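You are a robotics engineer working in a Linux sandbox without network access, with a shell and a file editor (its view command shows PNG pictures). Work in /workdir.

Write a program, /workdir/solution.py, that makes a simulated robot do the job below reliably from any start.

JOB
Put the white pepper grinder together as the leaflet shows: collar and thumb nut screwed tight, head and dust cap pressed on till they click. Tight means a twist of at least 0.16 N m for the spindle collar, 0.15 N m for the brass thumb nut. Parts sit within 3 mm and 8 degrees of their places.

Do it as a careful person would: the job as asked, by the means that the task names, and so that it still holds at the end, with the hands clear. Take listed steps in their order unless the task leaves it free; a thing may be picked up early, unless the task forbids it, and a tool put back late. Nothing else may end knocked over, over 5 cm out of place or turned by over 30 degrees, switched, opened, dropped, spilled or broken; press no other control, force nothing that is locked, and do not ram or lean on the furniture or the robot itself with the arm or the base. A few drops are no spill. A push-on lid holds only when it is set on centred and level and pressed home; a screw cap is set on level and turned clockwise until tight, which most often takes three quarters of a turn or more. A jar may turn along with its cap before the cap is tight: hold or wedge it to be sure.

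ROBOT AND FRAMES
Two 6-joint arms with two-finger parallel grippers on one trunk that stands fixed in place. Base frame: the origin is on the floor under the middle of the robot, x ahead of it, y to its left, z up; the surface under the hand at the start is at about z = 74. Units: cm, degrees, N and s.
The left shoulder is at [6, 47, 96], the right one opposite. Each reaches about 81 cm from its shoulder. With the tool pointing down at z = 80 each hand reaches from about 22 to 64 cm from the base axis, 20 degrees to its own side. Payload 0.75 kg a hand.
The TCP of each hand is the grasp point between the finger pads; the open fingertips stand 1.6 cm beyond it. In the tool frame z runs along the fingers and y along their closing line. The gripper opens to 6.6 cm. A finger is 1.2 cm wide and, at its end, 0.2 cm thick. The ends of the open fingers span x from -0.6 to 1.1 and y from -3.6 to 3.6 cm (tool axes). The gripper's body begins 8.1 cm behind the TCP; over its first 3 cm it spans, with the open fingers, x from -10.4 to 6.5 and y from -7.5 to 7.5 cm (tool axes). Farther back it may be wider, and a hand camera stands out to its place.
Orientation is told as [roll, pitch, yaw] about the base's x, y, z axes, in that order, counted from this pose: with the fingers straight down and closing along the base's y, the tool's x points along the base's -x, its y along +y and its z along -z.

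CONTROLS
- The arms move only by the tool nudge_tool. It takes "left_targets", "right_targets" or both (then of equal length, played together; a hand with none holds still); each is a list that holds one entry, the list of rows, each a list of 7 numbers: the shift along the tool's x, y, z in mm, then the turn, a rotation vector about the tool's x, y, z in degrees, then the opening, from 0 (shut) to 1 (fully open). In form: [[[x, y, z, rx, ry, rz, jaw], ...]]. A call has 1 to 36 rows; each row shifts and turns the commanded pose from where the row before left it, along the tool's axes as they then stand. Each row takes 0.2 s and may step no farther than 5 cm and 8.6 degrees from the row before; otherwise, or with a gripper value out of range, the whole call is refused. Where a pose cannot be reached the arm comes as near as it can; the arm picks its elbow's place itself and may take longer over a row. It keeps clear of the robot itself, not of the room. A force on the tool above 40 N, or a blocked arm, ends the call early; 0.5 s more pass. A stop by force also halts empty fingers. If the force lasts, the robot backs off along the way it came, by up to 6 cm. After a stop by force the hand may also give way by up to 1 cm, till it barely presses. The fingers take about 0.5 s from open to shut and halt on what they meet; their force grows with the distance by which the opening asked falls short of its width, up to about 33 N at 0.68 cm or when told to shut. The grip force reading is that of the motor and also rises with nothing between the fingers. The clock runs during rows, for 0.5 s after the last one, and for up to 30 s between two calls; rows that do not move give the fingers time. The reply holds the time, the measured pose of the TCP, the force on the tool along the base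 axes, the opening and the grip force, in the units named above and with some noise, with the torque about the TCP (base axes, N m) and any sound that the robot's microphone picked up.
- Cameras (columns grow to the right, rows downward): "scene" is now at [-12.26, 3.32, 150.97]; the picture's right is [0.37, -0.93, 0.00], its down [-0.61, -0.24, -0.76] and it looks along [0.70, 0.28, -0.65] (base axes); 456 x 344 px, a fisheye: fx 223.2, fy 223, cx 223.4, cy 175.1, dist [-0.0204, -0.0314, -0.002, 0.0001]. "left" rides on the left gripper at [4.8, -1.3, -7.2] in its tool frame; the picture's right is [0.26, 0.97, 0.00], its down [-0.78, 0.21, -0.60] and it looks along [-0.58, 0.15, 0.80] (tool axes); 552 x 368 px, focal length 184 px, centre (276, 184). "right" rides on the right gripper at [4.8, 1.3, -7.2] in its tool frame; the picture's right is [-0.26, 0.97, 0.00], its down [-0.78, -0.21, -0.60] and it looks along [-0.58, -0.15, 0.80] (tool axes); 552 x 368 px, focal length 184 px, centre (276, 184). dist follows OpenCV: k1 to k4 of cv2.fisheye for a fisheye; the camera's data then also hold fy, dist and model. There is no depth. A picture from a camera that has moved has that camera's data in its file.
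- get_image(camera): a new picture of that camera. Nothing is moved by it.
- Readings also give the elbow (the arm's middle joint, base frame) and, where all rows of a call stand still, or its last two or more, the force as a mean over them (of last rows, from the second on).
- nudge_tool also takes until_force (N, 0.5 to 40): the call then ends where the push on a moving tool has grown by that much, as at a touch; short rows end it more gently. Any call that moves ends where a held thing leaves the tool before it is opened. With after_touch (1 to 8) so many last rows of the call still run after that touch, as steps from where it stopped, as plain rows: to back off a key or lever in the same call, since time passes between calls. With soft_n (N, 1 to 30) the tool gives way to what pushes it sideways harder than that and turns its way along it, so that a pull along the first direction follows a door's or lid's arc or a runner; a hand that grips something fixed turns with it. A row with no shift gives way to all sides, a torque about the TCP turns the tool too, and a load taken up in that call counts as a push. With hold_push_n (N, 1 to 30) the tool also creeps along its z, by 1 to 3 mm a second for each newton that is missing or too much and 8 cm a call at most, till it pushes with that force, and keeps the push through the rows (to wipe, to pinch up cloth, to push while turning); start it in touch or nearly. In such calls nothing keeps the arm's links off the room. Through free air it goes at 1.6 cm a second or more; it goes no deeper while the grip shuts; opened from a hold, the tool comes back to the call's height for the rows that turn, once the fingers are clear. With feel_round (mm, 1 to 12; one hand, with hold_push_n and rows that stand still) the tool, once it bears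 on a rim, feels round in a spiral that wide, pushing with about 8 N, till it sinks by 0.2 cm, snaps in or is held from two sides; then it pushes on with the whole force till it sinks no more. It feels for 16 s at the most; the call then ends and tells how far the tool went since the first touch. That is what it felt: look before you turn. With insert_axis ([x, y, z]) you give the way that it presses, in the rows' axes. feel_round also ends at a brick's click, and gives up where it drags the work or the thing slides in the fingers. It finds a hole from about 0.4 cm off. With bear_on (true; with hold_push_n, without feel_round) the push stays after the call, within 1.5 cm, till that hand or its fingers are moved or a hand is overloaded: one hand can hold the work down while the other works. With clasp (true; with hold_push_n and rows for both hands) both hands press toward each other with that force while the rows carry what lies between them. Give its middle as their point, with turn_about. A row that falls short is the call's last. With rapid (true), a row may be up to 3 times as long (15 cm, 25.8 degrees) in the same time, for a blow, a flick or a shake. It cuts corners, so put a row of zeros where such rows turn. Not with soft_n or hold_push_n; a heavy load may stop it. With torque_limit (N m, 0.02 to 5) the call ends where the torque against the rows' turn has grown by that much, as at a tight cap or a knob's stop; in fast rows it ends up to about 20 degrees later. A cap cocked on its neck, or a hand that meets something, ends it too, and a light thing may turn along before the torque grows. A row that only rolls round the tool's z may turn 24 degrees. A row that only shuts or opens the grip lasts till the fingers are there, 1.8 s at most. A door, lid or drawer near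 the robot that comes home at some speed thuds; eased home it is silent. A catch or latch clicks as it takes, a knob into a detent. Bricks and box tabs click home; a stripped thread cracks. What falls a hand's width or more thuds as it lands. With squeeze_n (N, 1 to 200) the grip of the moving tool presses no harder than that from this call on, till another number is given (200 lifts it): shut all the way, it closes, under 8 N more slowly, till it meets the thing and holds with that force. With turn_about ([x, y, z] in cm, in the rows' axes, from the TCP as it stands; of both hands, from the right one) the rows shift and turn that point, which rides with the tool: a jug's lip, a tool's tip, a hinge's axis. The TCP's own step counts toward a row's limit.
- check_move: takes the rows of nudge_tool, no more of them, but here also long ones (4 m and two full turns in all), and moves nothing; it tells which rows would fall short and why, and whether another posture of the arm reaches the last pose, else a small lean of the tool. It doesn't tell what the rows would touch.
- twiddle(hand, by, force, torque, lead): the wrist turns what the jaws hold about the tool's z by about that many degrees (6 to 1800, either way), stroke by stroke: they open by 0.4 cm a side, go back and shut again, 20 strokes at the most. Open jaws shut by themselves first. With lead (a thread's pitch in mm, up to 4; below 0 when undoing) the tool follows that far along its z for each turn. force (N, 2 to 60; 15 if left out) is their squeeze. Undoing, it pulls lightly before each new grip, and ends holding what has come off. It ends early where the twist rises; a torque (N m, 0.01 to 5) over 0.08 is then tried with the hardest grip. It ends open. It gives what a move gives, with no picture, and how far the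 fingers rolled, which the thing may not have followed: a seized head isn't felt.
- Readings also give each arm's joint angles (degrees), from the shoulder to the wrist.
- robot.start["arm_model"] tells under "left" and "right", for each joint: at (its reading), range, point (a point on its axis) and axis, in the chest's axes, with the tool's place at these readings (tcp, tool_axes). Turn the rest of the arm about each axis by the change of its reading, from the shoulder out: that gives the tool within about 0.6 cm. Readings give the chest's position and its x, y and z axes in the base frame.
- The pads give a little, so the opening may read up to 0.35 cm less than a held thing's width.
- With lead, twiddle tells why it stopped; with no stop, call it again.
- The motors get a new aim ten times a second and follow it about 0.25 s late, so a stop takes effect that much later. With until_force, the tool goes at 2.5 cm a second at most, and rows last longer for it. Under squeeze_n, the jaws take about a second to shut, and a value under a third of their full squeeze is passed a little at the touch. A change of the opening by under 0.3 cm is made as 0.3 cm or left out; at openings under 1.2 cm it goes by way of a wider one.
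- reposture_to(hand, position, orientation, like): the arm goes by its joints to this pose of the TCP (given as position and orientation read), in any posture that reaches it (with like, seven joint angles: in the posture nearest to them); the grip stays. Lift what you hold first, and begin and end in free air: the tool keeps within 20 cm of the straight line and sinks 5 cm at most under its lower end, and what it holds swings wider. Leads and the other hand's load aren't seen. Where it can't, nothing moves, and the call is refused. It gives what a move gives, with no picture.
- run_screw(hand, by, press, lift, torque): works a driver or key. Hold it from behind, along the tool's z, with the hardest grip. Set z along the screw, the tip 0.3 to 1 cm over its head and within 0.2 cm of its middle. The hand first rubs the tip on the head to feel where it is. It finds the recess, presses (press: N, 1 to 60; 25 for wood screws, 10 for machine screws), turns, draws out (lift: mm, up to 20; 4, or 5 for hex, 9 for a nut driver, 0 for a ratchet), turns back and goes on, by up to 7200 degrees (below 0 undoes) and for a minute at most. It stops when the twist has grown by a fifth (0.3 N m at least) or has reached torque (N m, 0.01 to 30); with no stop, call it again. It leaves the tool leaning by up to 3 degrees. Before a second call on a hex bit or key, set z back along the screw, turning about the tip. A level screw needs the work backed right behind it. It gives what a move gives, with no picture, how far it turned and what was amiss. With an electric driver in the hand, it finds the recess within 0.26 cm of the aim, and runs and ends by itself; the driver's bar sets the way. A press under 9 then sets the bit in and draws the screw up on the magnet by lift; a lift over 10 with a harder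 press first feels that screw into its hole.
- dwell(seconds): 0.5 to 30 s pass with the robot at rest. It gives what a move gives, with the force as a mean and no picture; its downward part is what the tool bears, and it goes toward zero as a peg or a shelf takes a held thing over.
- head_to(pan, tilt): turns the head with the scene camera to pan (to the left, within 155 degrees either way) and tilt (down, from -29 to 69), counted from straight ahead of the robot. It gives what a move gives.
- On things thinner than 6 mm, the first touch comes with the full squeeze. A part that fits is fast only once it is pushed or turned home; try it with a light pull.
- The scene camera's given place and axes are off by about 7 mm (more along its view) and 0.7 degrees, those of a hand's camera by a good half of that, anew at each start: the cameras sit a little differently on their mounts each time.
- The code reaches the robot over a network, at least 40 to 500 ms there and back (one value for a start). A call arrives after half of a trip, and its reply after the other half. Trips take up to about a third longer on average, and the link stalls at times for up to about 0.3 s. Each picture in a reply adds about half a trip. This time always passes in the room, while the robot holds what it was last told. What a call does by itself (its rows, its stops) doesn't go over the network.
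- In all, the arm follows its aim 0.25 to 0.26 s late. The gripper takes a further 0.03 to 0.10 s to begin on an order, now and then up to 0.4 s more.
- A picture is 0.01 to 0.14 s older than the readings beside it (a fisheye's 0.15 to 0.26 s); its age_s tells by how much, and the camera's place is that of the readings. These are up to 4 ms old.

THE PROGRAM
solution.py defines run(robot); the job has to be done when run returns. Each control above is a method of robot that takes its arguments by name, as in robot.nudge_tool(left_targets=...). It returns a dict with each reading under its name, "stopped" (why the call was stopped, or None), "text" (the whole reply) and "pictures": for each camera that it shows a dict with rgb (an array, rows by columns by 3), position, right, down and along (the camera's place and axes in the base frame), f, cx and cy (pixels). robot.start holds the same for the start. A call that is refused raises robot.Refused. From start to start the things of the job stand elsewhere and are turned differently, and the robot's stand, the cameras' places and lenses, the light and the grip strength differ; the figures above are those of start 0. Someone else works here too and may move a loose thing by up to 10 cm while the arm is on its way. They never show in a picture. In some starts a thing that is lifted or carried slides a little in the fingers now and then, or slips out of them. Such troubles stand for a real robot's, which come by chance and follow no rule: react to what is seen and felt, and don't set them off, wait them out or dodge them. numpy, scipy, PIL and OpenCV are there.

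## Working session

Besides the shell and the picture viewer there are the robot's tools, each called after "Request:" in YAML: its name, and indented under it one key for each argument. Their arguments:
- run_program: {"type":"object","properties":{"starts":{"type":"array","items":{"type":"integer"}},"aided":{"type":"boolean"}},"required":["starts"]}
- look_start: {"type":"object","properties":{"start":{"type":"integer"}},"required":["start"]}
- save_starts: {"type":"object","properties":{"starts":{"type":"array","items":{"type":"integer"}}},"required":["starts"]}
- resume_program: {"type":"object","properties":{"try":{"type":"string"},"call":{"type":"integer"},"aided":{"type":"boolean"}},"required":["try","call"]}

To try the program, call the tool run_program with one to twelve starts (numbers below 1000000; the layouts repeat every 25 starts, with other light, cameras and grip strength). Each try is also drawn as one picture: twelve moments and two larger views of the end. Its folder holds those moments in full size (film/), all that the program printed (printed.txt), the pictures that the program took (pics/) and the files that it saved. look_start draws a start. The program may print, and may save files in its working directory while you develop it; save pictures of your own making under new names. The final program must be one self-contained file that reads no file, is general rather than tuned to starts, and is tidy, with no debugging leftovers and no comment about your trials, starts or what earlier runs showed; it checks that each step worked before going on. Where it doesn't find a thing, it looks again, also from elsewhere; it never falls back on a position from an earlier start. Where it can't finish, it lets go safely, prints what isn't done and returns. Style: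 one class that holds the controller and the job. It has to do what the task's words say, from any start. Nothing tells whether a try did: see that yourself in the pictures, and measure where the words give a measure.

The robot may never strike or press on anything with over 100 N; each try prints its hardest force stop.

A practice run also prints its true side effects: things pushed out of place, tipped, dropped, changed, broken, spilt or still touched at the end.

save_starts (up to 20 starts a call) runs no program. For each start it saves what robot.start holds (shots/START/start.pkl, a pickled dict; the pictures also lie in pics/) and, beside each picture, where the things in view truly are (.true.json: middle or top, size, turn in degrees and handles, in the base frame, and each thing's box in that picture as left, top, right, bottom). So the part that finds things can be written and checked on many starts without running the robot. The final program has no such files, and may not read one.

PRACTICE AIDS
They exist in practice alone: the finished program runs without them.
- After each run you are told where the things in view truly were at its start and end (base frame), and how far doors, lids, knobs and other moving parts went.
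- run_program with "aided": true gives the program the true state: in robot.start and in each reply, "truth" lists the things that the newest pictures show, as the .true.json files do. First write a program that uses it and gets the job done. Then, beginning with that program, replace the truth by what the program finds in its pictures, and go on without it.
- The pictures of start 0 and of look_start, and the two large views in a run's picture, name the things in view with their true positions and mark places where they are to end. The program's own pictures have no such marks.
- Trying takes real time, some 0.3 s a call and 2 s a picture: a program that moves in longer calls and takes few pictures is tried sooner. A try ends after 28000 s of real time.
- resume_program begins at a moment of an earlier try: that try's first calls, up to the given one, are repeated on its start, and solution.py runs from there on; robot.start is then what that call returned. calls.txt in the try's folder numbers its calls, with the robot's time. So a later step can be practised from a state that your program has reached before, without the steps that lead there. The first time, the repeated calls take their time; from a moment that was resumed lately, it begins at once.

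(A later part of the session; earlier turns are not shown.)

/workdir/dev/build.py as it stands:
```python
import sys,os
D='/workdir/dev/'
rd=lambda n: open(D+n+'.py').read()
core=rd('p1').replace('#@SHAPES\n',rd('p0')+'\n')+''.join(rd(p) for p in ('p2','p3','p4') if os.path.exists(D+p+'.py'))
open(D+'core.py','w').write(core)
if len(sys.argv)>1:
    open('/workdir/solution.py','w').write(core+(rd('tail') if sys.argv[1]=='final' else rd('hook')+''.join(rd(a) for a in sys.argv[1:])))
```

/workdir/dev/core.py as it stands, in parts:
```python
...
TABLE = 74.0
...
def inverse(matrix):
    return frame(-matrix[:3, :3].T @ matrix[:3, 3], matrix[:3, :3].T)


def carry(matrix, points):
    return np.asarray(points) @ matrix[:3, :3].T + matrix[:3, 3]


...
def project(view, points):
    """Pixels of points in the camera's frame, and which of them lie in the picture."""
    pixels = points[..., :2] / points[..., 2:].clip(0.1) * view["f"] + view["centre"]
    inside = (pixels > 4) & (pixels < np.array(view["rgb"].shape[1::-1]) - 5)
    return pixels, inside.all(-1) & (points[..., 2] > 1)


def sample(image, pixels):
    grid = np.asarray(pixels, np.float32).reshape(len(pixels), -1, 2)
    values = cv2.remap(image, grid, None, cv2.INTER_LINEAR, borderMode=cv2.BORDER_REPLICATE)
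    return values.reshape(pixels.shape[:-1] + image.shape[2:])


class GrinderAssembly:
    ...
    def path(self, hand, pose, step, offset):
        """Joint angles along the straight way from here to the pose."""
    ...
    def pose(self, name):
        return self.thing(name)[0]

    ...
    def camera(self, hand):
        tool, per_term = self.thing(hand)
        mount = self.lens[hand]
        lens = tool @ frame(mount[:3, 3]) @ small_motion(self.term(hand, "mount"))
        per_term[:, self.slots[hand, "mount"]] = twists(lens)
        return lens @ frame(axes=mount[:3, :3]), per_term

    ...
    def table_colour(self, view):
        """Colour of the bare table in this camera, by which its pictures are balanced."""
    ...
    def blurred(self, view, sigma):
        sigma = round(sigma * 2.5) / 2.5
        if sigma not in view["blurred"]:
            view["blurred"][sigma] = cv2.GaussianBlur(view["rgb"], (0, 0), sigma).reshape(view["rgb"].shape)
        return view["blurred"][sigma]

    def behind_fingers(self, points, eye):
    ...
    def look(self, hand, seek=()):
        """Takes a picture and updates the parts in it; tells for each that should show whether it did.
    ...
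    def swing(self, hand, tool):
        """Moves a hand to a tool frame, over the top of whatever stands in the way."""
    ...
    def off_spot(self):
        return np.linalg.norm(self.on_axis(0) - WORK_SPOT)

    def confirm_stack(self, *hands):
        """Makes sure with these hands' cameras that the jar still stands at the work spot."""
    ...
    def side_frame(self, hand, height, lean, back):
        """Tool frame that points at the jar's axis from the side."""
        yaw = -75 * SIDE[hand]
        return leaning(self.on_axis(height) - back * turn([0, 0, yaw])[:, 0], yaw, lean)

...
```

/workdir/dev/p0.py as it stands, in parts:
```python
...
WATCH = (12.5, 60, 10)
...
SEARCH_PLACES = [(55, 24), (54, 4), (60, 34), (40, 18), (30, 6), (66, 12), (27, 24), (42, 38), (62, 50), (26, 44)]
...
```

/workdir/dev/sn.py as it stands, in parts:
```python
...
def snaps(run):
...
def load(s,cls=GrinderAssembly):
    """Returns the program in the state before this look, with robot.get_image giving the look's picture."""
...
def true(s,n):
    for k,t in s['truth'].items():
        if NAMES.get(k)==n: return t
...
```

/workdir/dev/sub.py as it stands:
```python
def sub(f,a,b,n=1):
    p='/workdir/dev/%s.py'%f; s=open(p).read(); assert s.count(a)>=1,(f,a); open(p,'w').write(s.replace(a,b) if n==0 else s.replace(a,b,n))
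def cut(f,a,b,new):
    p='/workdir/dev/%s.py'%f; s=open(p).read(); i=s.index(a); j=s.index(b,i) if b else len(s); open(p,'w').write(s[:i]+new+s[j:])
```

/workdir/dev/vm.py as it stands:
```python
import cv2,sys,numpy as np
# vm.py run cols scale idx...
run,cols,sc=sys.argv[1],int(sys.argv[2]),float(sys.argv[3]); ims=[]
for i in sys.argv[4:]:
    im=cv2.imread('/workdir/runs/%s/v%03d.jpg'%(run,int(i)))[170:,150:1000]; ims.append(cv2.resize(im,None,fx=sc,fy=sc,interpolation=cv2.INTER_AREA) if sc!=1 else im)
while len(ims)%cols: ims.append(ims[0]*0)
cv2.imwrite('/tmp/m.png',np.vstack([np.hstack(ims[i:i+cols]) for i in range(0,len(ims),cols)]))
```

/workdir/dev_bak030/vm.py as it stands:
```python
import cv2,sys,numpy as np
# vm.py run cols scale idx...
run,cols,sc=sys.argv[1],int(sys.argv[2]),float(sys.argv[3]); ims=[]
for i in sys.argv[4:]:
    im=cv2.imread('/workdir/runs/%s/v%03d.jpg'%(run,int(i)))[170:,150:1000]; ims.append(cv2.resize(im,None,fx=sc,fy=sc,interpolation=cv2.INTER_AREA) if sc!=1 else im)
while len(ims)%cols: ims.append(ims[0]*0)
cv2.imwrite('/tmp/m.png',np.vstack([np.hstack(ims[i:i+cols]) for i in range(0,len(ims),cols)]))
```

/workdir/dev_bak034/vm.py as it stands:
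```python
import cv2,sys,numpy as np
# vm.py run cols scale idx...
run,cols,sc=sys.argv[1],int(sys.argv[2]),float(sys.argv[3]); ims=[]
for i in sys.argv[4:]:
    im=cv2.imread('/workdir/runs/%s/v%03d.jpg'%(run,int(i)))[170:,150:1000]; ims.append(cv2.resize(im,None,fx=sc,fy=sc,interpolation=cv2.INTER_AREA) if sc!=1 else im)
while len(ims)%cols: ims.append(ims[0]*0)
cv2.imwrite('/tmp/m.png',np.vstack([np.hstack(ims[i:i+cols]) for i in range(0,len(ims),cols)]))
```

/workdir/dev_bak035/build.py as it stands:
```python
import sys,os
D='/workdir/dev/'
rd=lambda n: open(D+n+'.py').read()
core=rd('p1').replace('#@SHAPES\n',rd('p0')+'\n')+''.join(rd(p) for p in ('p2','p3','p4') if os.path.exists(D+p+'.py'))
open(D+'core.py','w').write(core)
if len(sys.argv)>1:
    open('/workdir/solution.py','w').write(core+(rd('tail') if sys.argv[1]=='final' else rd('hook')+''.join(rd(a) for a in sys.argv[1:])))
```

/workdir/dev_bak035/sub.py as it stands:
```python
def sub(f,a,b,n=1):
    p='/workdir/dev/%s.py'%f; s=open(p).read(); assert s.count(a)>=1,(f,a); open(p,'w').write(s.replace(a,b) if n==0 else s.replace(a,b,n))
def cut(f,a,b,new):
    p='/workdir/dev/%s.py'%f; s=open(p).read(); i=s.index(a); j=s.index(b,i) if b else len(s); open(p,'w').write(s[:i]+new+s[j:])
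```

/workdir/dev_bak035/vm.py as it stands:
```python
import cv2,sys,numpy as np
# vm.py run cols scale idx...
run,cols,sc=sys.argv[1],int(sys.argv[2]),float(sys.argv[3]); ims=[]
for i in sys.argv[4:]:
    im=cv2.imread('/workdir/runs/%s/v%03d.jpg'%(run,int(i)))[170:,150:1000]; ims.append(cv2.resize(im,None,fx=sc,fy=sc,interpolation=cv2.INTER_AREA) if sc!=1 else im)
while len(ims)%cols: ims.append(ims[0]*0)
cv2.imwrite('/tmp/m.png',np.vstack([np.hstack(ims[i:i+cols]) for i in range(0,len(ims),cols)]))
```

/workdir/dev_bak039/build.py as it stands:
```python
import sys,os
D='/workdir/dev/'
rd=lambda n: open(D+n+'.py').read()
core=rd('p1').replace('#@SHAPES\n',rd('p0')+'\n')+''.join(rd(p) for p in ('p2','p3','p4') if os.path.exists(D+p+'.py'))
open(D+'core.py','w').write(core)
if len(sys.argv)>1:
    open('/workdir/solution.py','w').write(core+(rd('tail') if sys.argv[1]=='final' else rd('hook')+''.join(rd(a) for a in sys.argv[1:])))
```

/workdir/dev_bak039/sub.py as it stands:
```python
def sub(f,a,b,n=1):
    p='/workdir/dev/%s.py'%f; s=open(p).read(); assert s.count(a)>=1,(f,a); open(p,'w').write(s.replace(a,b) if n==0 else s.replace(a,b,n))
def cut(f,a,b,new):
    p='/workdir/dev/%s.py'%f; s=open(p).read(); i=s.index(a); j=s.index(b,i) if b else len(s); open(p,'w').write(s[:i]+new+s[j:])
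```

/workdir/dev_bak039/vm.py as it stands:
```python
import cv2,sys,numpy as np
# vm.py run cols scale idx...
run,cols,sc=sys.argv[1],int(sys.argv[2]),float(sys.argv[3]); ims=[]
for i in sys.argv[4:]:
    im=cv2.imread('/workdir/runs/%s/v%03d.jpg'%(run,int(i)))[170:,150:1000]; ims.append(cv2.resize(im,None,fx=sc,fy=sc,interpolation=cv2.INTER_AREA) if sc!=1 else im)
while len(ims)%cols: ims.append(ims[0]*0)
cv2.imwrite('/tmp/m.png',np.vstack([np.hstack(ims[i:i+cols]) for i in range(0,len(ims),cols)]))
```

Request:
run_program:
  starts: [276,277,278,279,280,281]
  aided: true

```text
start 276: the program ran to its end; ended at 933 s after 454 calls; force stops 0; side effects: none; picture: runs/041_start276/film.png
truly, at the start (base frame, cm): white pepper jar middle [52.8, 5.4, 78.8], turned -92.0 degrees; coil spring middle [52.2, 25.5, 74.9], turned 89.0 degrees; cone burr middle [60.2, 25.3, 75.2], turned 89.0 degrees; ring burr middle [60.0, 16.8, 75.5], turned 89.0 degrees; spindle collar middle [52.0, 17.0, 77.7], turned 89.0 degrees; grinder head middle [51.6, -21.2, 76.2], turned 89.0 degrees; brass thumb nut middle [55.4, -29.8, 75.1], turned 89.0 degrees; dust cap middle [60.1, -21.4, 75.9], turned 89.0 degrees; teal tray middle [56.1, 20.9, 74.7], turned -91.0 degrees; purple tray middle [55.5, -25.3, 74.7], turned -91.0 degrees
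truly, at the end (base frame, cm): white pepper jar middle [33.3, 0.0, 78.8], turned -109.0 degrees; coil spring middle [33.4, -0.1, 85.9], turned 52.0 degrees; cone burr middle [33.3, -0.1, 87.2], turned 50.0 degrees; ring burr middle [60.0, 16.8, 75.5], turned 89.0 degrees; spindle collar middle [33.3, 0.0, 85.7], turned 60.0 degrees; grinder head middle [51.6, -21.2, 76.2], turned 89.0 degrees; brass thumb nut middle [55.4, -29.8, 75.1], turned 89.0 degrees; dust cap middle [60.1, -21.4, 75.9], turned 89.0 degrees; teal tray middle [56.1, 20.9, 74.7], turned -91.0 degrees; purple tray middle [55.5, -25.3, 74.7], turned -91.0 degrees
the jar is not where it was
  at c80
collar [37.01 -5.67 74.  ] True 74 157
the jar is not where it was
  at c265
spring [26.97 -3.51 74.  ] True 262 76
the jar is not where it was
  at c382
cone [35.16 -9.25 74.  ] True 379 75
collar:0.32

start 277: the program ran to its end; ended at 992 s after 458 calls; force stops 0; side effects: none; picture: runs/041_start277/film.png
truly, at the start (base frame, cm): white pepper jar middle [53.7, 13.4, 78.8], turned 86.0 degrees; coil spring middle [56.1, 40.5, 74.9], turned 62.0 degrees; cone burr middle [63.2, 36.8, 75.2], turned 62.0 degrees; ring burr middle [59.2, 29.2, 75.5], turned 62.0 degrees; spindle collar middle [52.2, 33.0, 77.7], turned 62.0 degrees; grinder head middle [51.8, -10.0, 76.2], turned 81.0 degrees; brass thumb nut middle [54.4, -19.0, 75.1], turned 81.0 degrees; dust cap middle [60.2, -11.4, 75.9], turned 81.0 degrees; purple tray middle [55.1, -14.6, 74.7], turned -99.0 degrees; teal tray middle [57.6, 34.6, 74.7], turned -118.0 degrees
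truly, at the end (base frame, cm): white pepper jar middle [33.4, 0.4, 78.8], turned 42.0 degrees; coil spring middle [33.5, 0.3, 85.9], turned 7.0 degrees; cone burr middle [33.5, 0.3, 87.2], turned 8.0 degrees; ring burr middle [59.2, 29.3, 75.5], turned 62.0 degrees; spindle collar middle [33.4, 0.4, 85.7], turned 44.0 degrees; grinder head middle [51.8, -10.0, 76.2], turned 81.0 degrees; brass thumb nut middle [54.4, -19.0, 75.1], turned 81.0 degrees; dust cap middle [60.2, -11.4, 75.9], turned 81.0 degrees; purple tray middle [55.1, -14.6, 74.7], turned -99.0 degrees; teal tray middle [57.6, 34.7, 74.7], turned -118.0 degrees; leaflet middle [83.0, 8.5, 87.3], turned -90.0 degrees
the jar is not where it was
  at c100
collar [30.27 -7.17 74.  ] True 74 171
the jar is not where it was
  at c282
spring [27.85 -2.34 74.  ] True 279 74
the jar is not where it was
  at c386
cone [32.53 -7.9  74.  ] True 383 75
collar:0.39

start 278: the program ran to its end; ended at 1020 s after 513 calls; force stops 0; side effects: none; picture: runs/041_start278/film.png
truly, at the start (base frame, cm): white pepper jar middle [50.1, 9.2, 78.8], turned 85.0 degrees; cone burr middle [61.9, 36.1, 75.2], turned 72.0 degrees; ring burr middle [59.3, 28.0, 75.5], turned 72.0 degrees; spindle collar middle [51.7, 30.4, 77.7], turned 72.0 degrees; grinder head middle [50.5, -12.4, 76.2], turned 88.0 degrees; brass thumb nut middle [54.1, -21.0, 75.1], turned 88.0 degrees; dust cap middle [59.0, -12.7, 75.9], turned 88.0 degrees; purple tray middle [54.3, -16.5, 74.7], turned -92.0 degrees
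truly, at the end (base frame, cm): white pepper jar middle [33.3, -0.1, 78.8], turned 49.0 degrees; coil spring middle [33.3, -0.1, 85.9], turned 5.0 degrees; cone burr middle [33.3, -0.1, 87.2], turned 11.0 degrees; ring burr middle [59.3, 28.0, 75.5], turned 72.0 degrees; spindle collar middle [33.3, -0.1, 85.7], turned 36.0 degrees; grinder head middle [50.5, -12.4, 76.2], turned 88.0 degrees; brass thumb nut middle [54.1, -21.0, 75.1], turned 88.0 degrees; dust cap middle [59.0, -12.7, 75.9], turned 88.0 degrees; purple tray middle [54.3, -16.5, 74.7], turned -92.0 degrees; teal tray middle [56.7, 33.0, 74.7], turned -108.0 degrees; leaflet middle [81.0, 8.8, 87.3], turned -90.0 degrees
the jar is not where it was
  at c80
collar [34.16 -8.62 74.  ] True 74 154
the jar is not where it was
  at c266
spring [26.66 -7.14 74.  ] True 259 111
the jar is not where it was
  at c408
cone [26.   -7.04 74.  ] True 401 112
collar:0.32

start 279: the program ran to its end; ended at 931 s after 483 calls; force stops 0; side effects: none; picture: runs/041_start279/film.png
truly, at the start (base frame, cm): white pepper jar middle [54.6, -4.8, 78.8], turned 180.0 degrees; coil spring middle [51.2, 23.6, 74.9], turned 92.0 degrees; ring burr middle [59.5, 15.4, 75.5], turned 92.0 degrees; spindle collar middle [51.5, 15.1, 77.7], turned 92.0 degrees; grinder head middle [50.0, -25.4, 76.2], turned 101.0 degrees; brass thumb nut middle [55.5, -33.1, 75.1], turned 101.0 degrees; dust cap middle [58.4, -23.9, 75.9], turned 101.0 degrees; purple tray middle [54.7, -28.6, 74.7], turned -79.0 degrees
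truly, at the end (base frame, cm): white pepper jar middle [33.3, -0.1, 78.8], turned -162.0 degrees; coil spring middle [33.4, -0.2, 86.0], turned 80.0 degrees; cone burr middle [33.4, -0.1, 87.3], turned 54.0 degrees; ring burr middle [59.5, 15.4, 75.5], turned 92.0 degrees; spindle collar middle [33.3, -0.1, 85.7], turned 51.0 degrees; grinder head middle [50.0, -25.4, 76.2], turned 101.0 degrees; brass thumb nut middle [55.5, -33.1, 75.1], turned 101.0 degrees; dust cap middle [58.4, -23.9, 75.9], turned 101.0 degrees; teal tray middle [55.4, 19.2, 74.7], turned -88.0 degrees; purple tray middle [54.7, -28.6, 74.7], turned -79.0 degrees
the jar is not where it was
  at c81
collar [35.2  -6.62 74.  ] True 75 162
the jar is not where it was
  at c277
spring [27.5  -7.58 74.  ] True 270 110
the jar is not where it was
  at c414
cone [34.11 -4.96 74.  ] True 411 72
collar:0.30

start 280: the program crashed; ended at 324 s after 113 calls; force stops 0; side effects: none; picture: runs/041_start280/film.png
truly, at the start (base frame, cm): white pepper jar middle [48.8, 2.8, 78.8], turned 168.0 degrees; coil spring middle [52.2, 29.0, 74.9], turned 89.0 degrees; cone burr middle [60.2, 28.9, 75.2], turned 89.0 degrees; ring burr middle [60.1, 20.4, 75.5], turned 89.0 degrees; spindle collar middle [52.1, 20.5, 77.7], turned 89.0 degrees; grinder head middle [52.2, -23.0, 76.2], turned 103.0 degrees; brass thumb nut middle [57.9, -30.4, 75.1], turned 103.0 degrees; dust cap middle [60.4, -21.1, 75.9], turned 103.0 degrees; purple tray middle [56.9, -26.0, 74.7], turned -77.0 degrees
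truly, at the end (base frame, cm): white pepper jar middle [32.0, -1.3, 78.8], turned 151.0 degrees; spindle collar middle [52.1, 20.5, 77.7], turned 89.0 degrees; grinder head middle [52.2, -23.0, 76.2], turned 103.0 degrees; brass thumb nut middle [57.9, -30.4, 75.1], turned 103.0 degrees; dust cap middle [60.4, -21.1, 75.9], turned 103.0 degrees; teal tray middle [56.1, 24.4, 74.7], turned -91.0 degrees; purple tray middle [56.9, -26.0, 74.7], turned -77.0 degrees; leaflet middle [80.2, -2.4, 87.3], turned -90.0 degrees

Traceback (most recent call last):
  File "solution.py", line 1916, in run
    shoved=g.shove(-np.sign(g.pose(n)[1,3])); g.log('=== SHOVED',shoved); g.blind=n=='collar'
                            ~~~~~~^^^
  File "solution.py", line 503, in pose
    return self.thing(name)[0]
           ~~~~~~~~~~^^^^^^
  File "solution.py", line 494, in thing
    if self.parent[name]:
       ~~~~~~~~~~~^^^^^^
KeyError: 'collar'

start 281: the program ran to its end; ended at 1312 s after 616 calls; force stops 0; side effects: none; picture: runs/041_start281/film.png
truly, at the start (base frame, cm): white pepper jar middle [49.6, 8.9, 78.8], turned -19.0 degrees; cone burr middle [60.2, 35.4, 75.2], turned 85.0 degrees; ring burr middle [59.4, 27.0, 75.5], turned 85.0 degrees; spindle collar middle [51.5, 27.6, 77.7], turned 85.0 degrees; grinder head middle [51.8, -13.6, 76.2], turned 95.0 degrees; brass thumb nut middle [56.5, -21.7, 75.1], turned 95.0 degrees; dust cap middle [60.2, -12.8, 75.9], turned 95.0 degrees; purple tray middle [56.1, -17.2, 74.7], turned -85.0 degrees; teal tray middle [55.8, 31.3, 74.7], turned -95.0 degrees
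truly, at the end (base frame, cm): white pepper jar middle [33.7, 0.4, 78.8], turned -45.0 degrees; coil spring middle [33.7, 0.4, 85.9], turned 41.0 degrees; cone burr middle [33.7, 0.4, 87.2], turned 39.0 degrees; ring burr middle [59.4, 27.0, 75.5], turned 85.0 degrees; spindle collar middle [33.7, 0.4, 85.7], turned 34.0 degrees; grinder head middle [51.8, -13.6, 76.2], turned 95.0 degrees; brass thumb nut middle [56.5, -21.7, 75.1], turned 95.0 degrees; dust cap middle [60.2, -12.8, 75.9], turned 95.0 degrees; teal tray middle [55.8, 31.3, 74.7], turned -95.0 degrees; purple tray middle [56.1, -17.2, 74.7], turned -85.0 degrees
the jar is not where it was
  at c101
the jar is not where it was
  at c148
collar [30.33 -7.55 74.  ] True 76 255
the jar is not where it was
  at c372
spring [25.38 -5.84 74.  ] True 365 128
the jar is not where it was
  at c526
cone [32.6  -4.63 74.  ] True 523 93
collar:0.29
```

```bash
cd /workdir && head -50 runs/041_start280/trace.txt | cut -c1-150; python dev/vm.py 041_start280 2 0.55 0 1 2 3
```

```text
c9 spot head 0.22 [51.63 19.43 74.  ] (array([ 52.2, -23. ,  74.4]), 0)
c9 spot nut 0.00 False (array([ 57.9, -30.4,  74.4]), 0)
c9 spot collar 0.00 False (array([52.1, 20.5, 74.4]), 0)
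c9 spot jar 0.02 [50.38 -2.67 74.  ] (array([48.8,  2.8, 74. ]), 0)
c9 spot ring 0.00 False (array([60.1, 20.4, 74.4]), 0)
c9 spot cone 0.00 False (array([60.2, 28.9, 74.4]), 0)
c9 spot cap 0.00 False (array([ 60.4, -21.1,  74.4]), 0)
c9 spot spring 0.00 False (array([52.2, 29. , 74.4]), 0)
c9 look left v0 
c12 spot head 0.53 [ 51.91 -23.41  74.4 ] (array([ 52.2, -23. ,  74.4]), 0)
c12 spot nut 0.41 [ 57.26 -30.79  74.4 ] (array([ 57.9, -30.4,  74.4]), 0)
c12 spot collar 0.04 [ 76.54 -24.97  74.  ] (array([52.1, 20.5, 74.4]), 0)
c12 spot jar 0.40 [50.4   3.18 74.  ] (array([48.8,  2.8, 74. ]), 0)
c12 spot ring 0.07 [ 59.8 -22.   74.4] (array([60.1, 20.4, 74.4]), 0)
c12 spot cone 0.08 [ 58.85 -20.87  74.4 ] (array([60.2, 28.9, 74.4]), 0)
c12 spot cap 0.59 [ 60.55 -21.64  74.4 ] (array([ 60.4, -21.1,  74.4]), 0)
c12 spot spring 0.05 [ 75.42 -24.75  74.  ] (array([52.2, 29. , 74.4]), 0)
c12 look right v1 head 0.56/1/0.00 nut 0.73/0/0.00 jar 0.48/0/0.00 cap 0.82/0/0.00
c15 spot collar 0.00 False (array([52.1, 20.5, 74.4]), 0)
c15 spot ring 0.00 False (array([60.1, 20.4, 74.4]), 0)
c15 spot cone 0.00 False (array([60.2, 28.9, 74.4]), 0)
c15 spot spring 0.00 False (array([52.2, 29. , 74.4]), 0)
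c15 look left v2 jar 0.36/3/0.00
c18 spot collar 0.00 False (array([52.1, 20.5, 74.4]), 0)
c18 spot ring 0.01 [ 70.09 -11.11  74.  ] (array([60.1, 20.4, 74.4]), 0)
c18 spot cone 0.00 [ 51.17 -17.57  74.4 ] (array([60.2, 28.9, 74.4]), 0)
c18 spot spring 0.02 [ 71.46 -11.28  74.  ] (array([52.2, 29. , 74.4]), 0)
c18 look right v3 head 0.66/5/0.69 cap 0.82/1/0.83 jar 0.43/2/0.00
c21 spot collar 0.00 False (array([52.1, 20.5, 74.4]), 0)
c21 spot ring 0.00 False (array([60.1, 20.4, 74.4]), 0)
c21 spot cone 0.00 False (array([60.2, 28.9, 74.4]), 0)
c21 spot spring 0.00 False (array([52.2, 29. , 74.4]), 0)
c21 look left v4 
c24 spot collar 0.06 [ 74.18 -23.64  74.  ] (array([52.1, 20.5, 74.4]), 0)
c24 spot ring 0.03 [ 53.08 -25.7   74.4 ] (array([60.1, 20.4, 74.4]), 0)
c24 spot cone 0.02 [ 54.18 -25.2   74.4 ] (array([60.2, 28.9, 74.4]), 0)
c24 spot spring 0.13 [ 58.42 -31.71  74.4 ] (array([52.2, 29. , 74.4]), 0)
c24 look right v5 nut 0.69/2/0.59 head 0.65/1/0.70 cap 0.84/0/0.81
c27 spot collar 0.06 [50.56 22.55 74.  ] (array([52.1, 20.5, 74.4]), 0)
c27 spot ring 0.02 [45.14 23.11 74.  ] (array([60.1, 20.4, 74.4]), 0)
c27 spot cone 0.00 False (array([60.2, 28.9, 74.4]), 0)
c27 spot spring 0.00 False (array([52.2, 29. , 74.4]), 0)
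c27 look left v6 
c30 spot collar 0.00 False (array([52.1, 20.5, 74.4]), 0)
c30 spot ring 0.00 False (array([60.1, 20.4, 74.4]), 0)
c30 spot cone 0.00 False (array([60.2, 28.9, 74.4]), 0)
c30 spot spring 0.01 [ 55.99 -16.71  74.4 ] (array([52.2, 29. , 74.4]), 0)
c30 look right v7 head 0.60/1/0.68
c33 spot collar 0.05 [49.97 22.92 74.  ] (array([52.1, 20.5, 74.4]), 0)
c33 spot ring 0.00 False (array([60.1, 20.4, 74.4]), 0)
```

View /tmp/m.png

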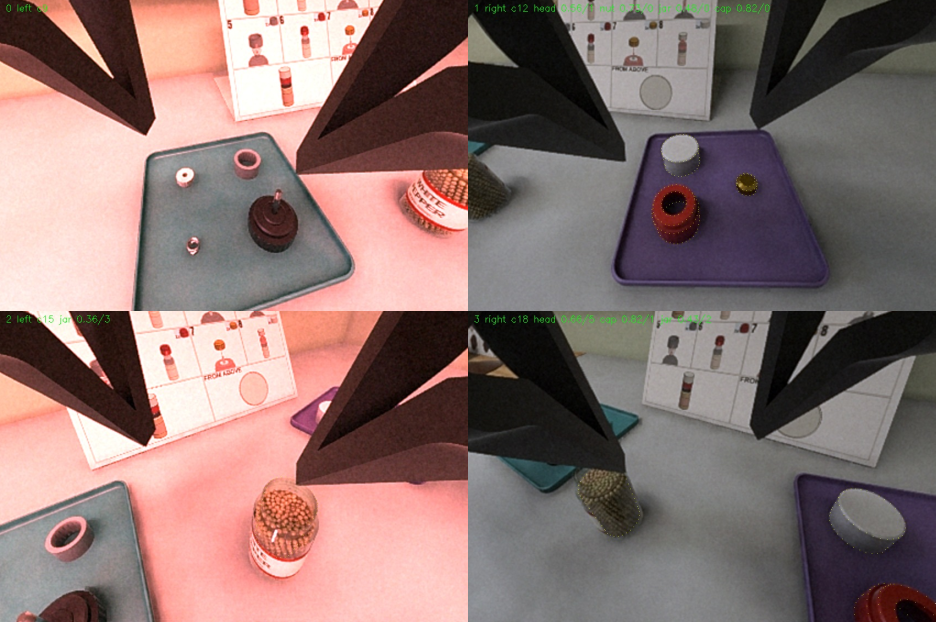

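```bash
cd /workdir && cat > /tmp/t.py <<'E'
from sn import *
import sys
D=[]
for run in sorted(glob.glob('/workdir/runs/0[34]*')):
    if not os.path.exists(run+'/snaps.bin'): continue
    seen=set()
    for s in snaps(run.split('/')[-1]):
        if s['v']>=8: break
        g=load(s); rgb=np.asarray(g.robot.next['pictures'][s['hand']]['rgb'],np.float32); sh=s['shot']
        view={'hand':s['hand'],'f':sh['f'],'centre':np.array([sh['cx'],sh['cy']])-.5,'rgb':rgb}
        cam=g.camera(s['hand'])[0]; pts=np.mgrid[20:72:1.0,-45:45:1.0,TABLE:TABLE+1].reshape(3,-1).T
        px,ok=project(view,carry(inverse(cam),pts)); ok[ok]=~g.behind_fingers(pts[ok],cam[:3,3])
        D.append((run[-12:],s['v'],s['hand'],sample(rgb,px[ok]),pts[ok],g.white.get(s['hand'])))
pickle.dump(D,open('/tmp/white.pkl','wb')); print(len(D))
for r,v,h,c,p,w in D:
    if r.endswith('280') and v<2:
        print(r,v,h,len(c),w)
        Z=cv2.kmeans(c,5,None,(3,50,.1),3,cv2.KMEANS_PP_CENTERS); print(np.c_[Z[2].round(),np.bincount(Z[1].ravel())])
E
PYTHONPATH=$PYTHONPATH:/workdir/dev python /tmp/t.py
```

```text
529
041_start280 0 left 1198 [59.58 83.06 67.94]
[[148. 119.  93. 263.]
 [102.  72.  51.  69.]
 [174. 140. 110. 442.]
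 [ 40.  44.  34. 105.]
 [ 61.  83.  68. 319.]]
041_start280 1 right 1431 [132.09 119.   102.3 ]
[[104.  97.  81. 202.]
 [161. 146. 126. 434.]
 [ 49.  36.  29. 161.]
 [ 80.  59.  69. 404.]
 [135. 122. 104. 230.]]
```

```bash
cd /workdir && cat > /tmp/e.py <<'E'
from sub import sub,cut
cut('p2','    def table_colour(','    def blurred(','''    def table_colour(self, view):
        """Colour of the bare table in this camera, by which its pictures are balanced; the trays are darker."""
        hand = view["hand"]
        camera = self.camera(hand)[0]
        points = np.mgrid[20:72:1.0, -45:45:1.0, TABLE:TABLE + 1].reshape(3, -1).T
        pixels, seen = project(view, carry(inverse(camera), points))
        seen[seen] = ~self.behind_fingers(points[seen], camera[:3, 3])
        if seen.sum() > 300:
            colours = sample(view["rgb"], pixels[seen])
            bright = colours.sum(1)
            balanced = colours / self.white.setdefault(hand, np.median(colours[bright >= np.percentile(bright, 70)], axis=0))
            bare = (balanced.min(1) > 0.87 * balanced.max(1)) & (bright > 0.5 * np.percentile(bright, 90))
            if bare.sum() > 300:
                self.white[hand] = np.median(colours[bare], axis=0)
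        return self.white.get(hand, np.full(3, 128, np.float32))

''')
E
PYTHONPATH=$PYTHONPATH:/workdir/dev python /tmp/e.py && python dev/build.py full && python - <<'E'
import pickle,numpy as np
np.set_printoptions(precision=2,suppress=True)
D=pickle.load(open('/tmp/white.pkl','rb')); R=[]
for r,v,h,c,p,w in D:
    if v<2 and w is not None:
        b=c.sum(1); w0=np.median(c[b>=np.percentile(b,70)],0); bal=c/w0; bare=(bal.min(1)>.87*bal.max(1))&(b>.5*np.percentile(b,90)); w1=np.median(c[bare],0)
        q=w1/w; R.append((q.min()/q.max(),q.mean(),bare.sum(),w1.min()/w1.max(),w1.mean()))
        if q.min()/q.max()<.96 or abs(q.mean()-1)>.06: print(r,h,w,w0,w1,bare.sum())
R=np.array(R); print(len(R)); print(np.percentile(R,[0,5,50,95,100],axis=0))
E
```

```text
032_start150 right [138.62 120.06 102.16] [160.61 140.06 120.76] [148.94 130.29 111.12] 757
033_start154 left [142.56 137.97 126.02] [136.78 132.61 121.23] [132.06 128.2  117.08] 730
033_start157 left [159.12 149.76 132.59] [152.59 143.07 127.09] [147.94 138.91 123.  ] 779
033_start157 right [172.64 163.41 148.27] [194.88 185.86 170.08] [185.58 176.68 160.29] 952
033_start161 left [150.5  141.42 124.94] [136.59 127.48 111.37] [128.8  120.72 106.72] 748
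033_start161 right [125.01 122.59 109.95] [149.72 146.25 133.31] [135.18 132.04 119.12] 902
034_start180 left [147.83 144.51 134.55] [144.85 141.5  131.95] [133.35 130.8  121.9 ] 868
034_start181 right [130.3  117.98  99.63] [176.22 160.56 139.06] [150.94 137.06 115.87] 822
034_start182 left [128.05 118.73 105.03] [152.03 142.17 126.48] [147.64 137.22 121.89] 631
034_start186 right [124.37 108.48  89.16] [164.71 144.85 122.26] [148.59 130.78 108.44] 889
035_start200 left [122.19 125.75 117.18] [135.19 139.05 129.31] [130.65 134.   125.05] 768
035_start200 right [124.06 122.18 113.13] [167.15 165.53 155.05] [155.34 154.12 143.69] 847
035_start201 left [129.78 122.85 109.83] [153.96 146.49 130.25] [147.81 140.37 125.27] 885
035_start202 left [121.04 118.8  109.57] [150.97 146.88 134.74] [141.69 139.48 128.31] 909
035_start202 right [122.92 115.22 104.25] [126.   119.01 109.57] [114.77 107.89  97.13] 950
035_start203 right [113.97 105.57  91.1 ] [168.27 156.84 137.37] [152.84 141.78 122.59] 855
035_start206 left [138.4  124.25 107.49] [157.26 142.14 121.78] [150.72 136.44 116.78] 679
035_start206 right [119.53 116.26 102.16] [146.37 143.02 127.9 ] [132.88 129.28 113.83] 888
035_start207 left [153.28 137.5  115.75] [181.   164.44 138.69] [175.4  158.   133.48] 833
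035_start207 right [147.98 132.2  114.77] [173.23 156.31 138.03] [165.52 148.56 129.54] 831
035_start209 left [143.94 133.38 115.02] [141.47 130.87 112.35] [135.41 125.15 107.5 ] 828
035_start210 left [130.58 124.11 107.28] [164.46 156.51 137.42] [156.   148.88 129.38] 744
035_start210 right [140.12 135.2  118.06] [166.32 160.01 144.56] [149.28 144.42 127.86] 981
035_start211 right [135.06 123.88 101.93] [170.5  156.48 131.7 ] [152.62 141.19 117.1 ] 919
036_start225 left [143.31 133.47 115.8 ] [160.   149.07 129.  ] [155.69 145.   126.  ] 725
036_start225 right [131.98 120.69 104.92] [152.05 140.37 123.19] [141.47 130.43 113.57] 768
036_start226 left [163.86 156.22 140.61] [192.59 181.96 164.01] [177.5  168.84 152.62] 789
036_start226 right [140.61 136.71 121.39] [180.71 176.18 160.22] [168.41 163.72 148.75] 865
036_start227 right [139.06 138.07 130.04] [164.54 164.05 158.61] [148.66 148.37 141.41] 990
036_start229 right [146.29 134.55 115.74] [162.91 151.66 132.5 ] [155.2  144.32 124.64] 778
036_start230 left [142.48 126.48 107.47] [161.41 143.31 121.63] [151.2  134.38 114.78] 826
037_start231 right [121.63 113.46 100.53] [160.79 150.25 135.69] [143.25 133.21 119.08] 1020
037_start232 right [135.83 134.07 122.25] [155.28 153.66 141.57] [148.65 146.87 134.05] 856
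037_start233 right [140.66 132.55 115.99] [187.81 177.39 157.99] [166.76 157.12 138.91] 881
037_start234 right [127.1  115.71 103.41] [157.6  143.78 131.59] [140.07 127.61 115.15] 986
037_start236 left [143.17 134.82 121.67] [162.33 151.77 137.08] [152.32 143.92 129.99] 710
037_start236 right [142.69 139.74 131.  ] [170.   166.08 157.42] [153.74 151.05 142.63] 846
038_start250 right [131.74 123.79 111.48] [154.03 145.98 133.62] [142.53 134.54 122.73] 678
038_start251 left [141.36 131.98 113.17] [161.06 150.51 128.69] [150.16 140.61 121.03] 851
038_start252 left [153.58 139.89 123.13] [150.26 137.41 119.91] [142.93 130.61 114.62] 864
038_start252 right [153.18 140.93 119.85] [181.3  167.87 146.79] [166.36 153.67 131.47] 955
038_start253 right [124.   113.89  95.45] [164.01 151.36 127.52] [148.   135.54 113.5 ] 795
038_start254 right [147.66 132.71 115.23] [143.12 129.38 114.04] [137.02 123.21 107.71] 772
038_start255 right [133.   123.64 105.54] [155.   144.47 124.03] [142.38 132.83 113.8 ] 854
038_start256 left [126.1  119.4  107.53] [141.88 134.56 121.42] [135.81 128.73 115.99] 700
038_start256 right [135.17 130.05 117.64] [186.88 180.5  165.48] [163.73 158.15 143.11] 922
039_start258 right [146.23 132.44 112.9 ] [179.54 163.76 143.25] [156.53 142.11 122.47] 875
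039_start260 left [144.75 141.13 126.18] [143.75 141.   127.39] [135.97 132.58 118.58] 747
039_start261 right [134.31 129.   113.4 ] [166.86 159.64 144.  ] [150.78 144.99 129.06] 936
039_start262 left [145.18 137.78 124.35] [163.18 154.33 139.95] [154.5  146.81 132.72] 856
040_start258 left [142.78 131.06 114.18] [163.   150.16 130.23] [156.21 143.95 125.16] 860
040_start258 right [146.7  132.44 113.44] [179.08 163.36 143.  ] [156.45 141.97 122.22] 872
040_start260 left [144.66 141.55 126.5 ] [143.84 140.98 127.57] [136.02 132.65 118.66] 747
040_start261 right [133.98 128.7  113.64] [167.33 159.58 144.19] [150.85 145.05 129.54] 932
040_start262 left [145.18 137.78 124.13] [162.67 153.78 139.6 ] [154.11 146.53 132.72] 863
041_start276 right [131.23 123.28 108.59] [163.11 154.48 138.3 ] [151.06 142.7  126.66] 826
041_start277 right [134.91 125.01 109.37] [162.97 152.83 135.62] [145.67 136.08 118.46] 1010
041_start278 left [123.79 116.96 102.27] [146.67 139.02 120.5 ] [139.59 132.27 115.68] 632
041_start278 right [123.69 116.29 102.61] [169.26 160.27 141.94] [150.47 141.78 124.27] 803
041_start280 left [59.58 83.06 67.94] [177.18 142.62 111.81] [166.25 133.57 105.16] 707
041_start280 right [132.09 119.   102.3 ] [159.61 145.3  125.31] [148.47 135.39 116.26] 838
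041_start281 left [128.51 121.88 106.47] [148.75 141.35 123.09] [143.34 136.34 118.81] 743
133
[[   0.55    0.85  625.      0.63  103.87]
 [   0.98    0.94  659.      0.76  115.94]
 [   0.99    1.04  826.      0.82  134.11]
 [   1.      1.2   965.8     0.91  155.25]
 [   1.      1.98 1020.      0.95  174.18]]
```

```bash
cd /workdir && awk '/SHOVED/{f=1} f' runs/041_start281/trace.txt | grep -v " grip " | sed -n 1,58p | cut -c1-150; echo; awk '/SHOVED/{f++} f==2' runs/041_start278/trace.txt | grep -v " grip "| head -32 | cut -c1-150
```

```text
c76 === SHOVED [30.33 -7.55 74.  ]
c76 === FIT collar
c80 look right v17 head 0.52/0/0.51 !jar 0.09/5/0.00
c81 look right v18 head 0.55/0/0.55 !jar 0.14/5/0.00
c82 look right v19 head 0.54/1/0.58 jar 0.20/3/0.00
c84 look left v20 collar 0.59/1/0.56 ring 0.77/1/0.75 cone 0.85/0/0.69 spring 0.33/1/0.41
c86 look left v21 collar 0.58/1/0.56 ring 0.76/0/0.73 cone 0.82/0/0.65 spring 0.46/3/0.41
c88 look left v22 collar 0.53/1/0.55 ring 0.76/0/0.69 spring 0.49/0/0.47
c90 look left v23 collar 0.49/1/0.52 ring 0.65/1/0.54 spring 0.53/0/0.39
c91 take left collar True 4.9 32.8 [50.9  27.75 74.43] (array([51.4, 27.5, 74.4]), 0)
c94 look right v24 head 0.60/0/0.53 !collar 0.44/2/0.01 jar 0.22/1/0.00
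c96 look left v25 collar 0.46/0/0.59 ring 0.85/0/0.82 !jar 0.06/1/0.00
c97 look right v26 head 0.64/0/0.55 collar 0.61/4/0.37 jar 0.14/1/0.00
c98 look left v27 collar 0.46/0/0.58 ring 0.83/4/0.82 !jar 0.12/3/0.00
c99 look right v28 head 0.62/0/0.52 collar 0.61/2/0.37 jar 0.20/1/0.00
c100 look left v29 collar 0.45/0/0.58 ring 0.84/7/0.81 !jar 0.12/1/0.00
c101 look right v30 head 0.64/0/0.51 collar 0.61/4/0.33 jar 0.18/0/0.00
c101 TROUBLE in fit ('collar',)
c107 === FIT collar
c110 spot jar 0.17 [31.02 -7.07 74.  ] (array([31.3, -6.9, 74. ]), 0)
c110 look left v31 collar 0.51/0/0.58 jar 0.49/0/0.00
c114 look right v32 head 0.66/0/0.64 jar 0.39/0/0.00
c116 look right v33 head 0.64/0/0.61 jar 0.31/1/0.00
c118 look right v34 head 0.63/0/0.62 jar 0.27/3/0.00
c122 look right v35 head 0.55/0/0.60 cap 0.64/1/0.63 jar 0.27/0/0.00
c123 take right jar True 4.88 32.9 [30.72 -6.89 74.01] (array([31.2, -6.8, 74.1]), 1)
c127 look right v36 collar 0.50/1/0.52 jar 0.37/5/0.00
c136 look right v37 collar 0.59/1/0.55 jar 0.32/10/0.00
c138 look right v38 head 0.65/1/0.66 collar 0.76/1/0.49 jar 0.37/9/0.00
c143 look right v39 head 0.62/1/0.70 jar 0.57/1/0.00
c146 look right v40 !jar 0.00/0/0.00
c147 look right v41 !jar 0.07/16/0.00
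c148 look right v42 !jar 0.07/4/0.00
c148 TROUBLE in fit ('collar',)
c154 === FIT collar
c156 spot jar 0.00 False (array([40.9, -0.1, 74. ]), 0)
c156 look left v43 collar 0.52/0/0.58
c158 spot jar 0.00 False (array([40.9, -0.1, 74. ]), 0)
c158 look left v44 collar 0.45/0/0.55 cone 0.79/0/0.63 spring 0.44/0/0.31
c161 spot jar 0.04 [ 75.85 -24.05  74.  ] (array([40.9, -0.1, 74. ]), 0)
c161 look right v45 nut 0.75/0/0.64 head 0.68/0/0.77 cap 0.77/0/0.79
c164 spot jar 0.00 False (array([40.9, -0.1, 74. ]), 0)
c164 look left v46 collar 0.49/0/0.60 ring 0.88/0/0.86
c167 spot jar 0.00 [ 52.85 -17.93  74.  ] (array([40.9, -0.1, 74. ]), 0)
c167 look right v47 head 0.63/2/0.67 nut 0.78/0/0.70 cap 0.85/0/0.84
c170 spot jar 0.00 False (array([40.9, -0.1, 74. ]), 0)
c170 look left v48 collar 0.38/0/0.52 cone 0.75/0/0.75 ring 0.79/0/0.71 spring 0.57/0/0.48
c173 spot jar 0.04 [ 76.03 -23.14  74.  ] (array([40.9, -0.1, 74. ]), 0)
c173 look right v49 nut 0.65/1/0.65 head 0.70/1/0.79 cap 0.80/0/0.83
c176 spot jar 0.00 False (array([40.9, -0.1, 74. ]), 0)
c176 look left v50 collar 0.45/0/0.56 spring 0.60/0/0.23
c179 spot jar 0.00 False (array([40.9, -0.1, 74. ]), 0)
c179 look right v51 head 0.65/1/0.69
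c182 spot jar 0.00 False (array([40.9, -0.1, 74. ]), 0)
c182 look left v52 collar 0.50/0/0.56
c185 spot jar 0.35 [40.53 -0.1  74.  ] (array([40.9, -0.1, 74. ]), 0)
c185 look right v53 jar 0.52/0/0.00
c188 look right v54 head 0.65/1/0.72 cap 0.83/1/0.79 jar 0.40/1/0.00

c259 === SHOVED [26.66 -7.14 74.  ]
c259 === FIT spring
c261 spot collar 0.13 [26.63 -7.28 82.32] (array([27. , -7.5, 82.3]), 0)
c261 look right v61 !collar 0.02/4/-0.02 head 0.62/1/0.71 !jar 0.00/0/0.00
c264 look right v62 collar 0.33/5/0.25 head 0.52/2/0.64 !jar 0.00/0/0.00
c265 look right v63 collar 0.33/2/0.24 head 0.50/1/0.64 !jar 0.00/0/0.00
c266 look right v64 collar 0.28/1/0.23 head 0.45/1/0.64 !jar 0.00/0/0.00
c266 TROUBLE in fit ('spring',)
c273 === FIT spring
c275 spot collar 0.00 False (array([26.9, -7.6, 82.3]), 0)
c275 look right v65 head 0.65/1/0.71
c278 spot collar 0.00 False (array([26.9, -7.6, 82.3]), 0)
c278 look left v66 ring 0.87/0/0.74 cone 0.82/0/0.62 spring 0.46/0/0.29
c281 spot collar 0.12 [ 71.32 -16.51  82.3 ] (array([26.9, -7.6, 82.3]), 0)
c281 look right v67 nut 0.72/2/0.62 head 0.63/1/0.76 cap 0.72/0/0.70
c284 spot collar 0.00 False (array([26.9, -7.6, 82.3]), 0)
c284 look left v68 ring 0.86/0/0.85 head 0.64/1/0.64
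c287 spot collar 0.00 False (array([26.9, -7.6, 82.3]), 0)
c287 look right v69 head 0.57/1/0.68 nut 0.67/0/0.67 cap 0.80/0/0.83
c290 spot collar 0.00 False (array([26.9, -7.6, 82.3]), 0)
c290 look left v70 ring 0.81/0/0.72 cone 0.81/0/0.68 spring 0.45/0/0.49
c293 spot collar 0.04 [ 75.08 -20.81  82.3 ] (array([26.9, -7.6, 82.3]), 0)
c293 look right v71 nut 0.77/1/0.73 head 0.65/1/0.74 cap 0.68/0/0.80
c296 spot collar 0.02 [26.93 -3.09 82.3 ] (array([26.9, -7.6, 82.3]), 0)
c296 look left v72 
c299 spot collar 0.07 [ 64.79 -15.91  82.3 ] (array([26.9, -7.6, 82.3]), 0)
c299 look right v73 head 0.58/1/0.68 nut 0.64/0/0.51
c302 spot collar 0.00 False (array([26.9, -7.6, 82.3]), 0)
c302 look left v74 
c305 spot collar 0.23 [26.8  -7.29 82.3 ] (array([26.9, -7.6, 82.3]), 0)
c305 look right v75 jar 0.42/0/0.00
c308 look right v76 collar 0.49/3/0.49 jar 0.36/0/0.00
```

```bash
cd /workdir && cat > /tmp/e.py <<'E'
from sub import sub,cut
sub('p4','''            self.look(hand, seek=["jar"])
            if self.off_spot() < 3:
                self.swing(hand, self.side_frame(hand, *WATCH))
''','''            self.confirm_stack(hand)
            self.swing(hand, self.side_frame(hand, *WATCH))
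''')
sub('p3','''        """Looks for parts from one place after another, first where they were last."""
        places = [self.pose(name)[:2, 3] for name in names if name in self.parent]
        places += [np.array([x, y * side], float) for x, y in SEARCH_PLACES for side in (1, -1)]
''','''        """Looks for parts from one place after another, first near where they were last."""
        places = [np.array([x, y * side], float) for x, y in SEARCH_PLACES for side in (1, -1)]
        if names[0] in self.parent:
            last = self.pose(names[0])[:2, 3]
            places = sorted([last, *places], key=lambda place: np.linalg.norm(place - last))
''')
E
PYTHONPATH=$PYTHONPATH:/workdir/dev python /tmp/e.py && python dev/build.py full && cat > /tmp/t.py <<'E'
from sn import *
for run in sorted(glob.glob('/workdir/runs/041_*')):
    T=open(run+'/trace.txt').read().split('\n')
    for s in snaps(run.split('/')[-1]):
        if s['by']=='watch' and np.linalg.norm(np.array(true(s,'jar')['centre'][:2])-[33,0])<2:
            print([l for l in T if ' v%d '%s['v'] in l+' '][0])
E
PYTHONPATH=$PYTHONPATH:/workdir/dev python /tmp/t.py
```

```text
(no output)
```

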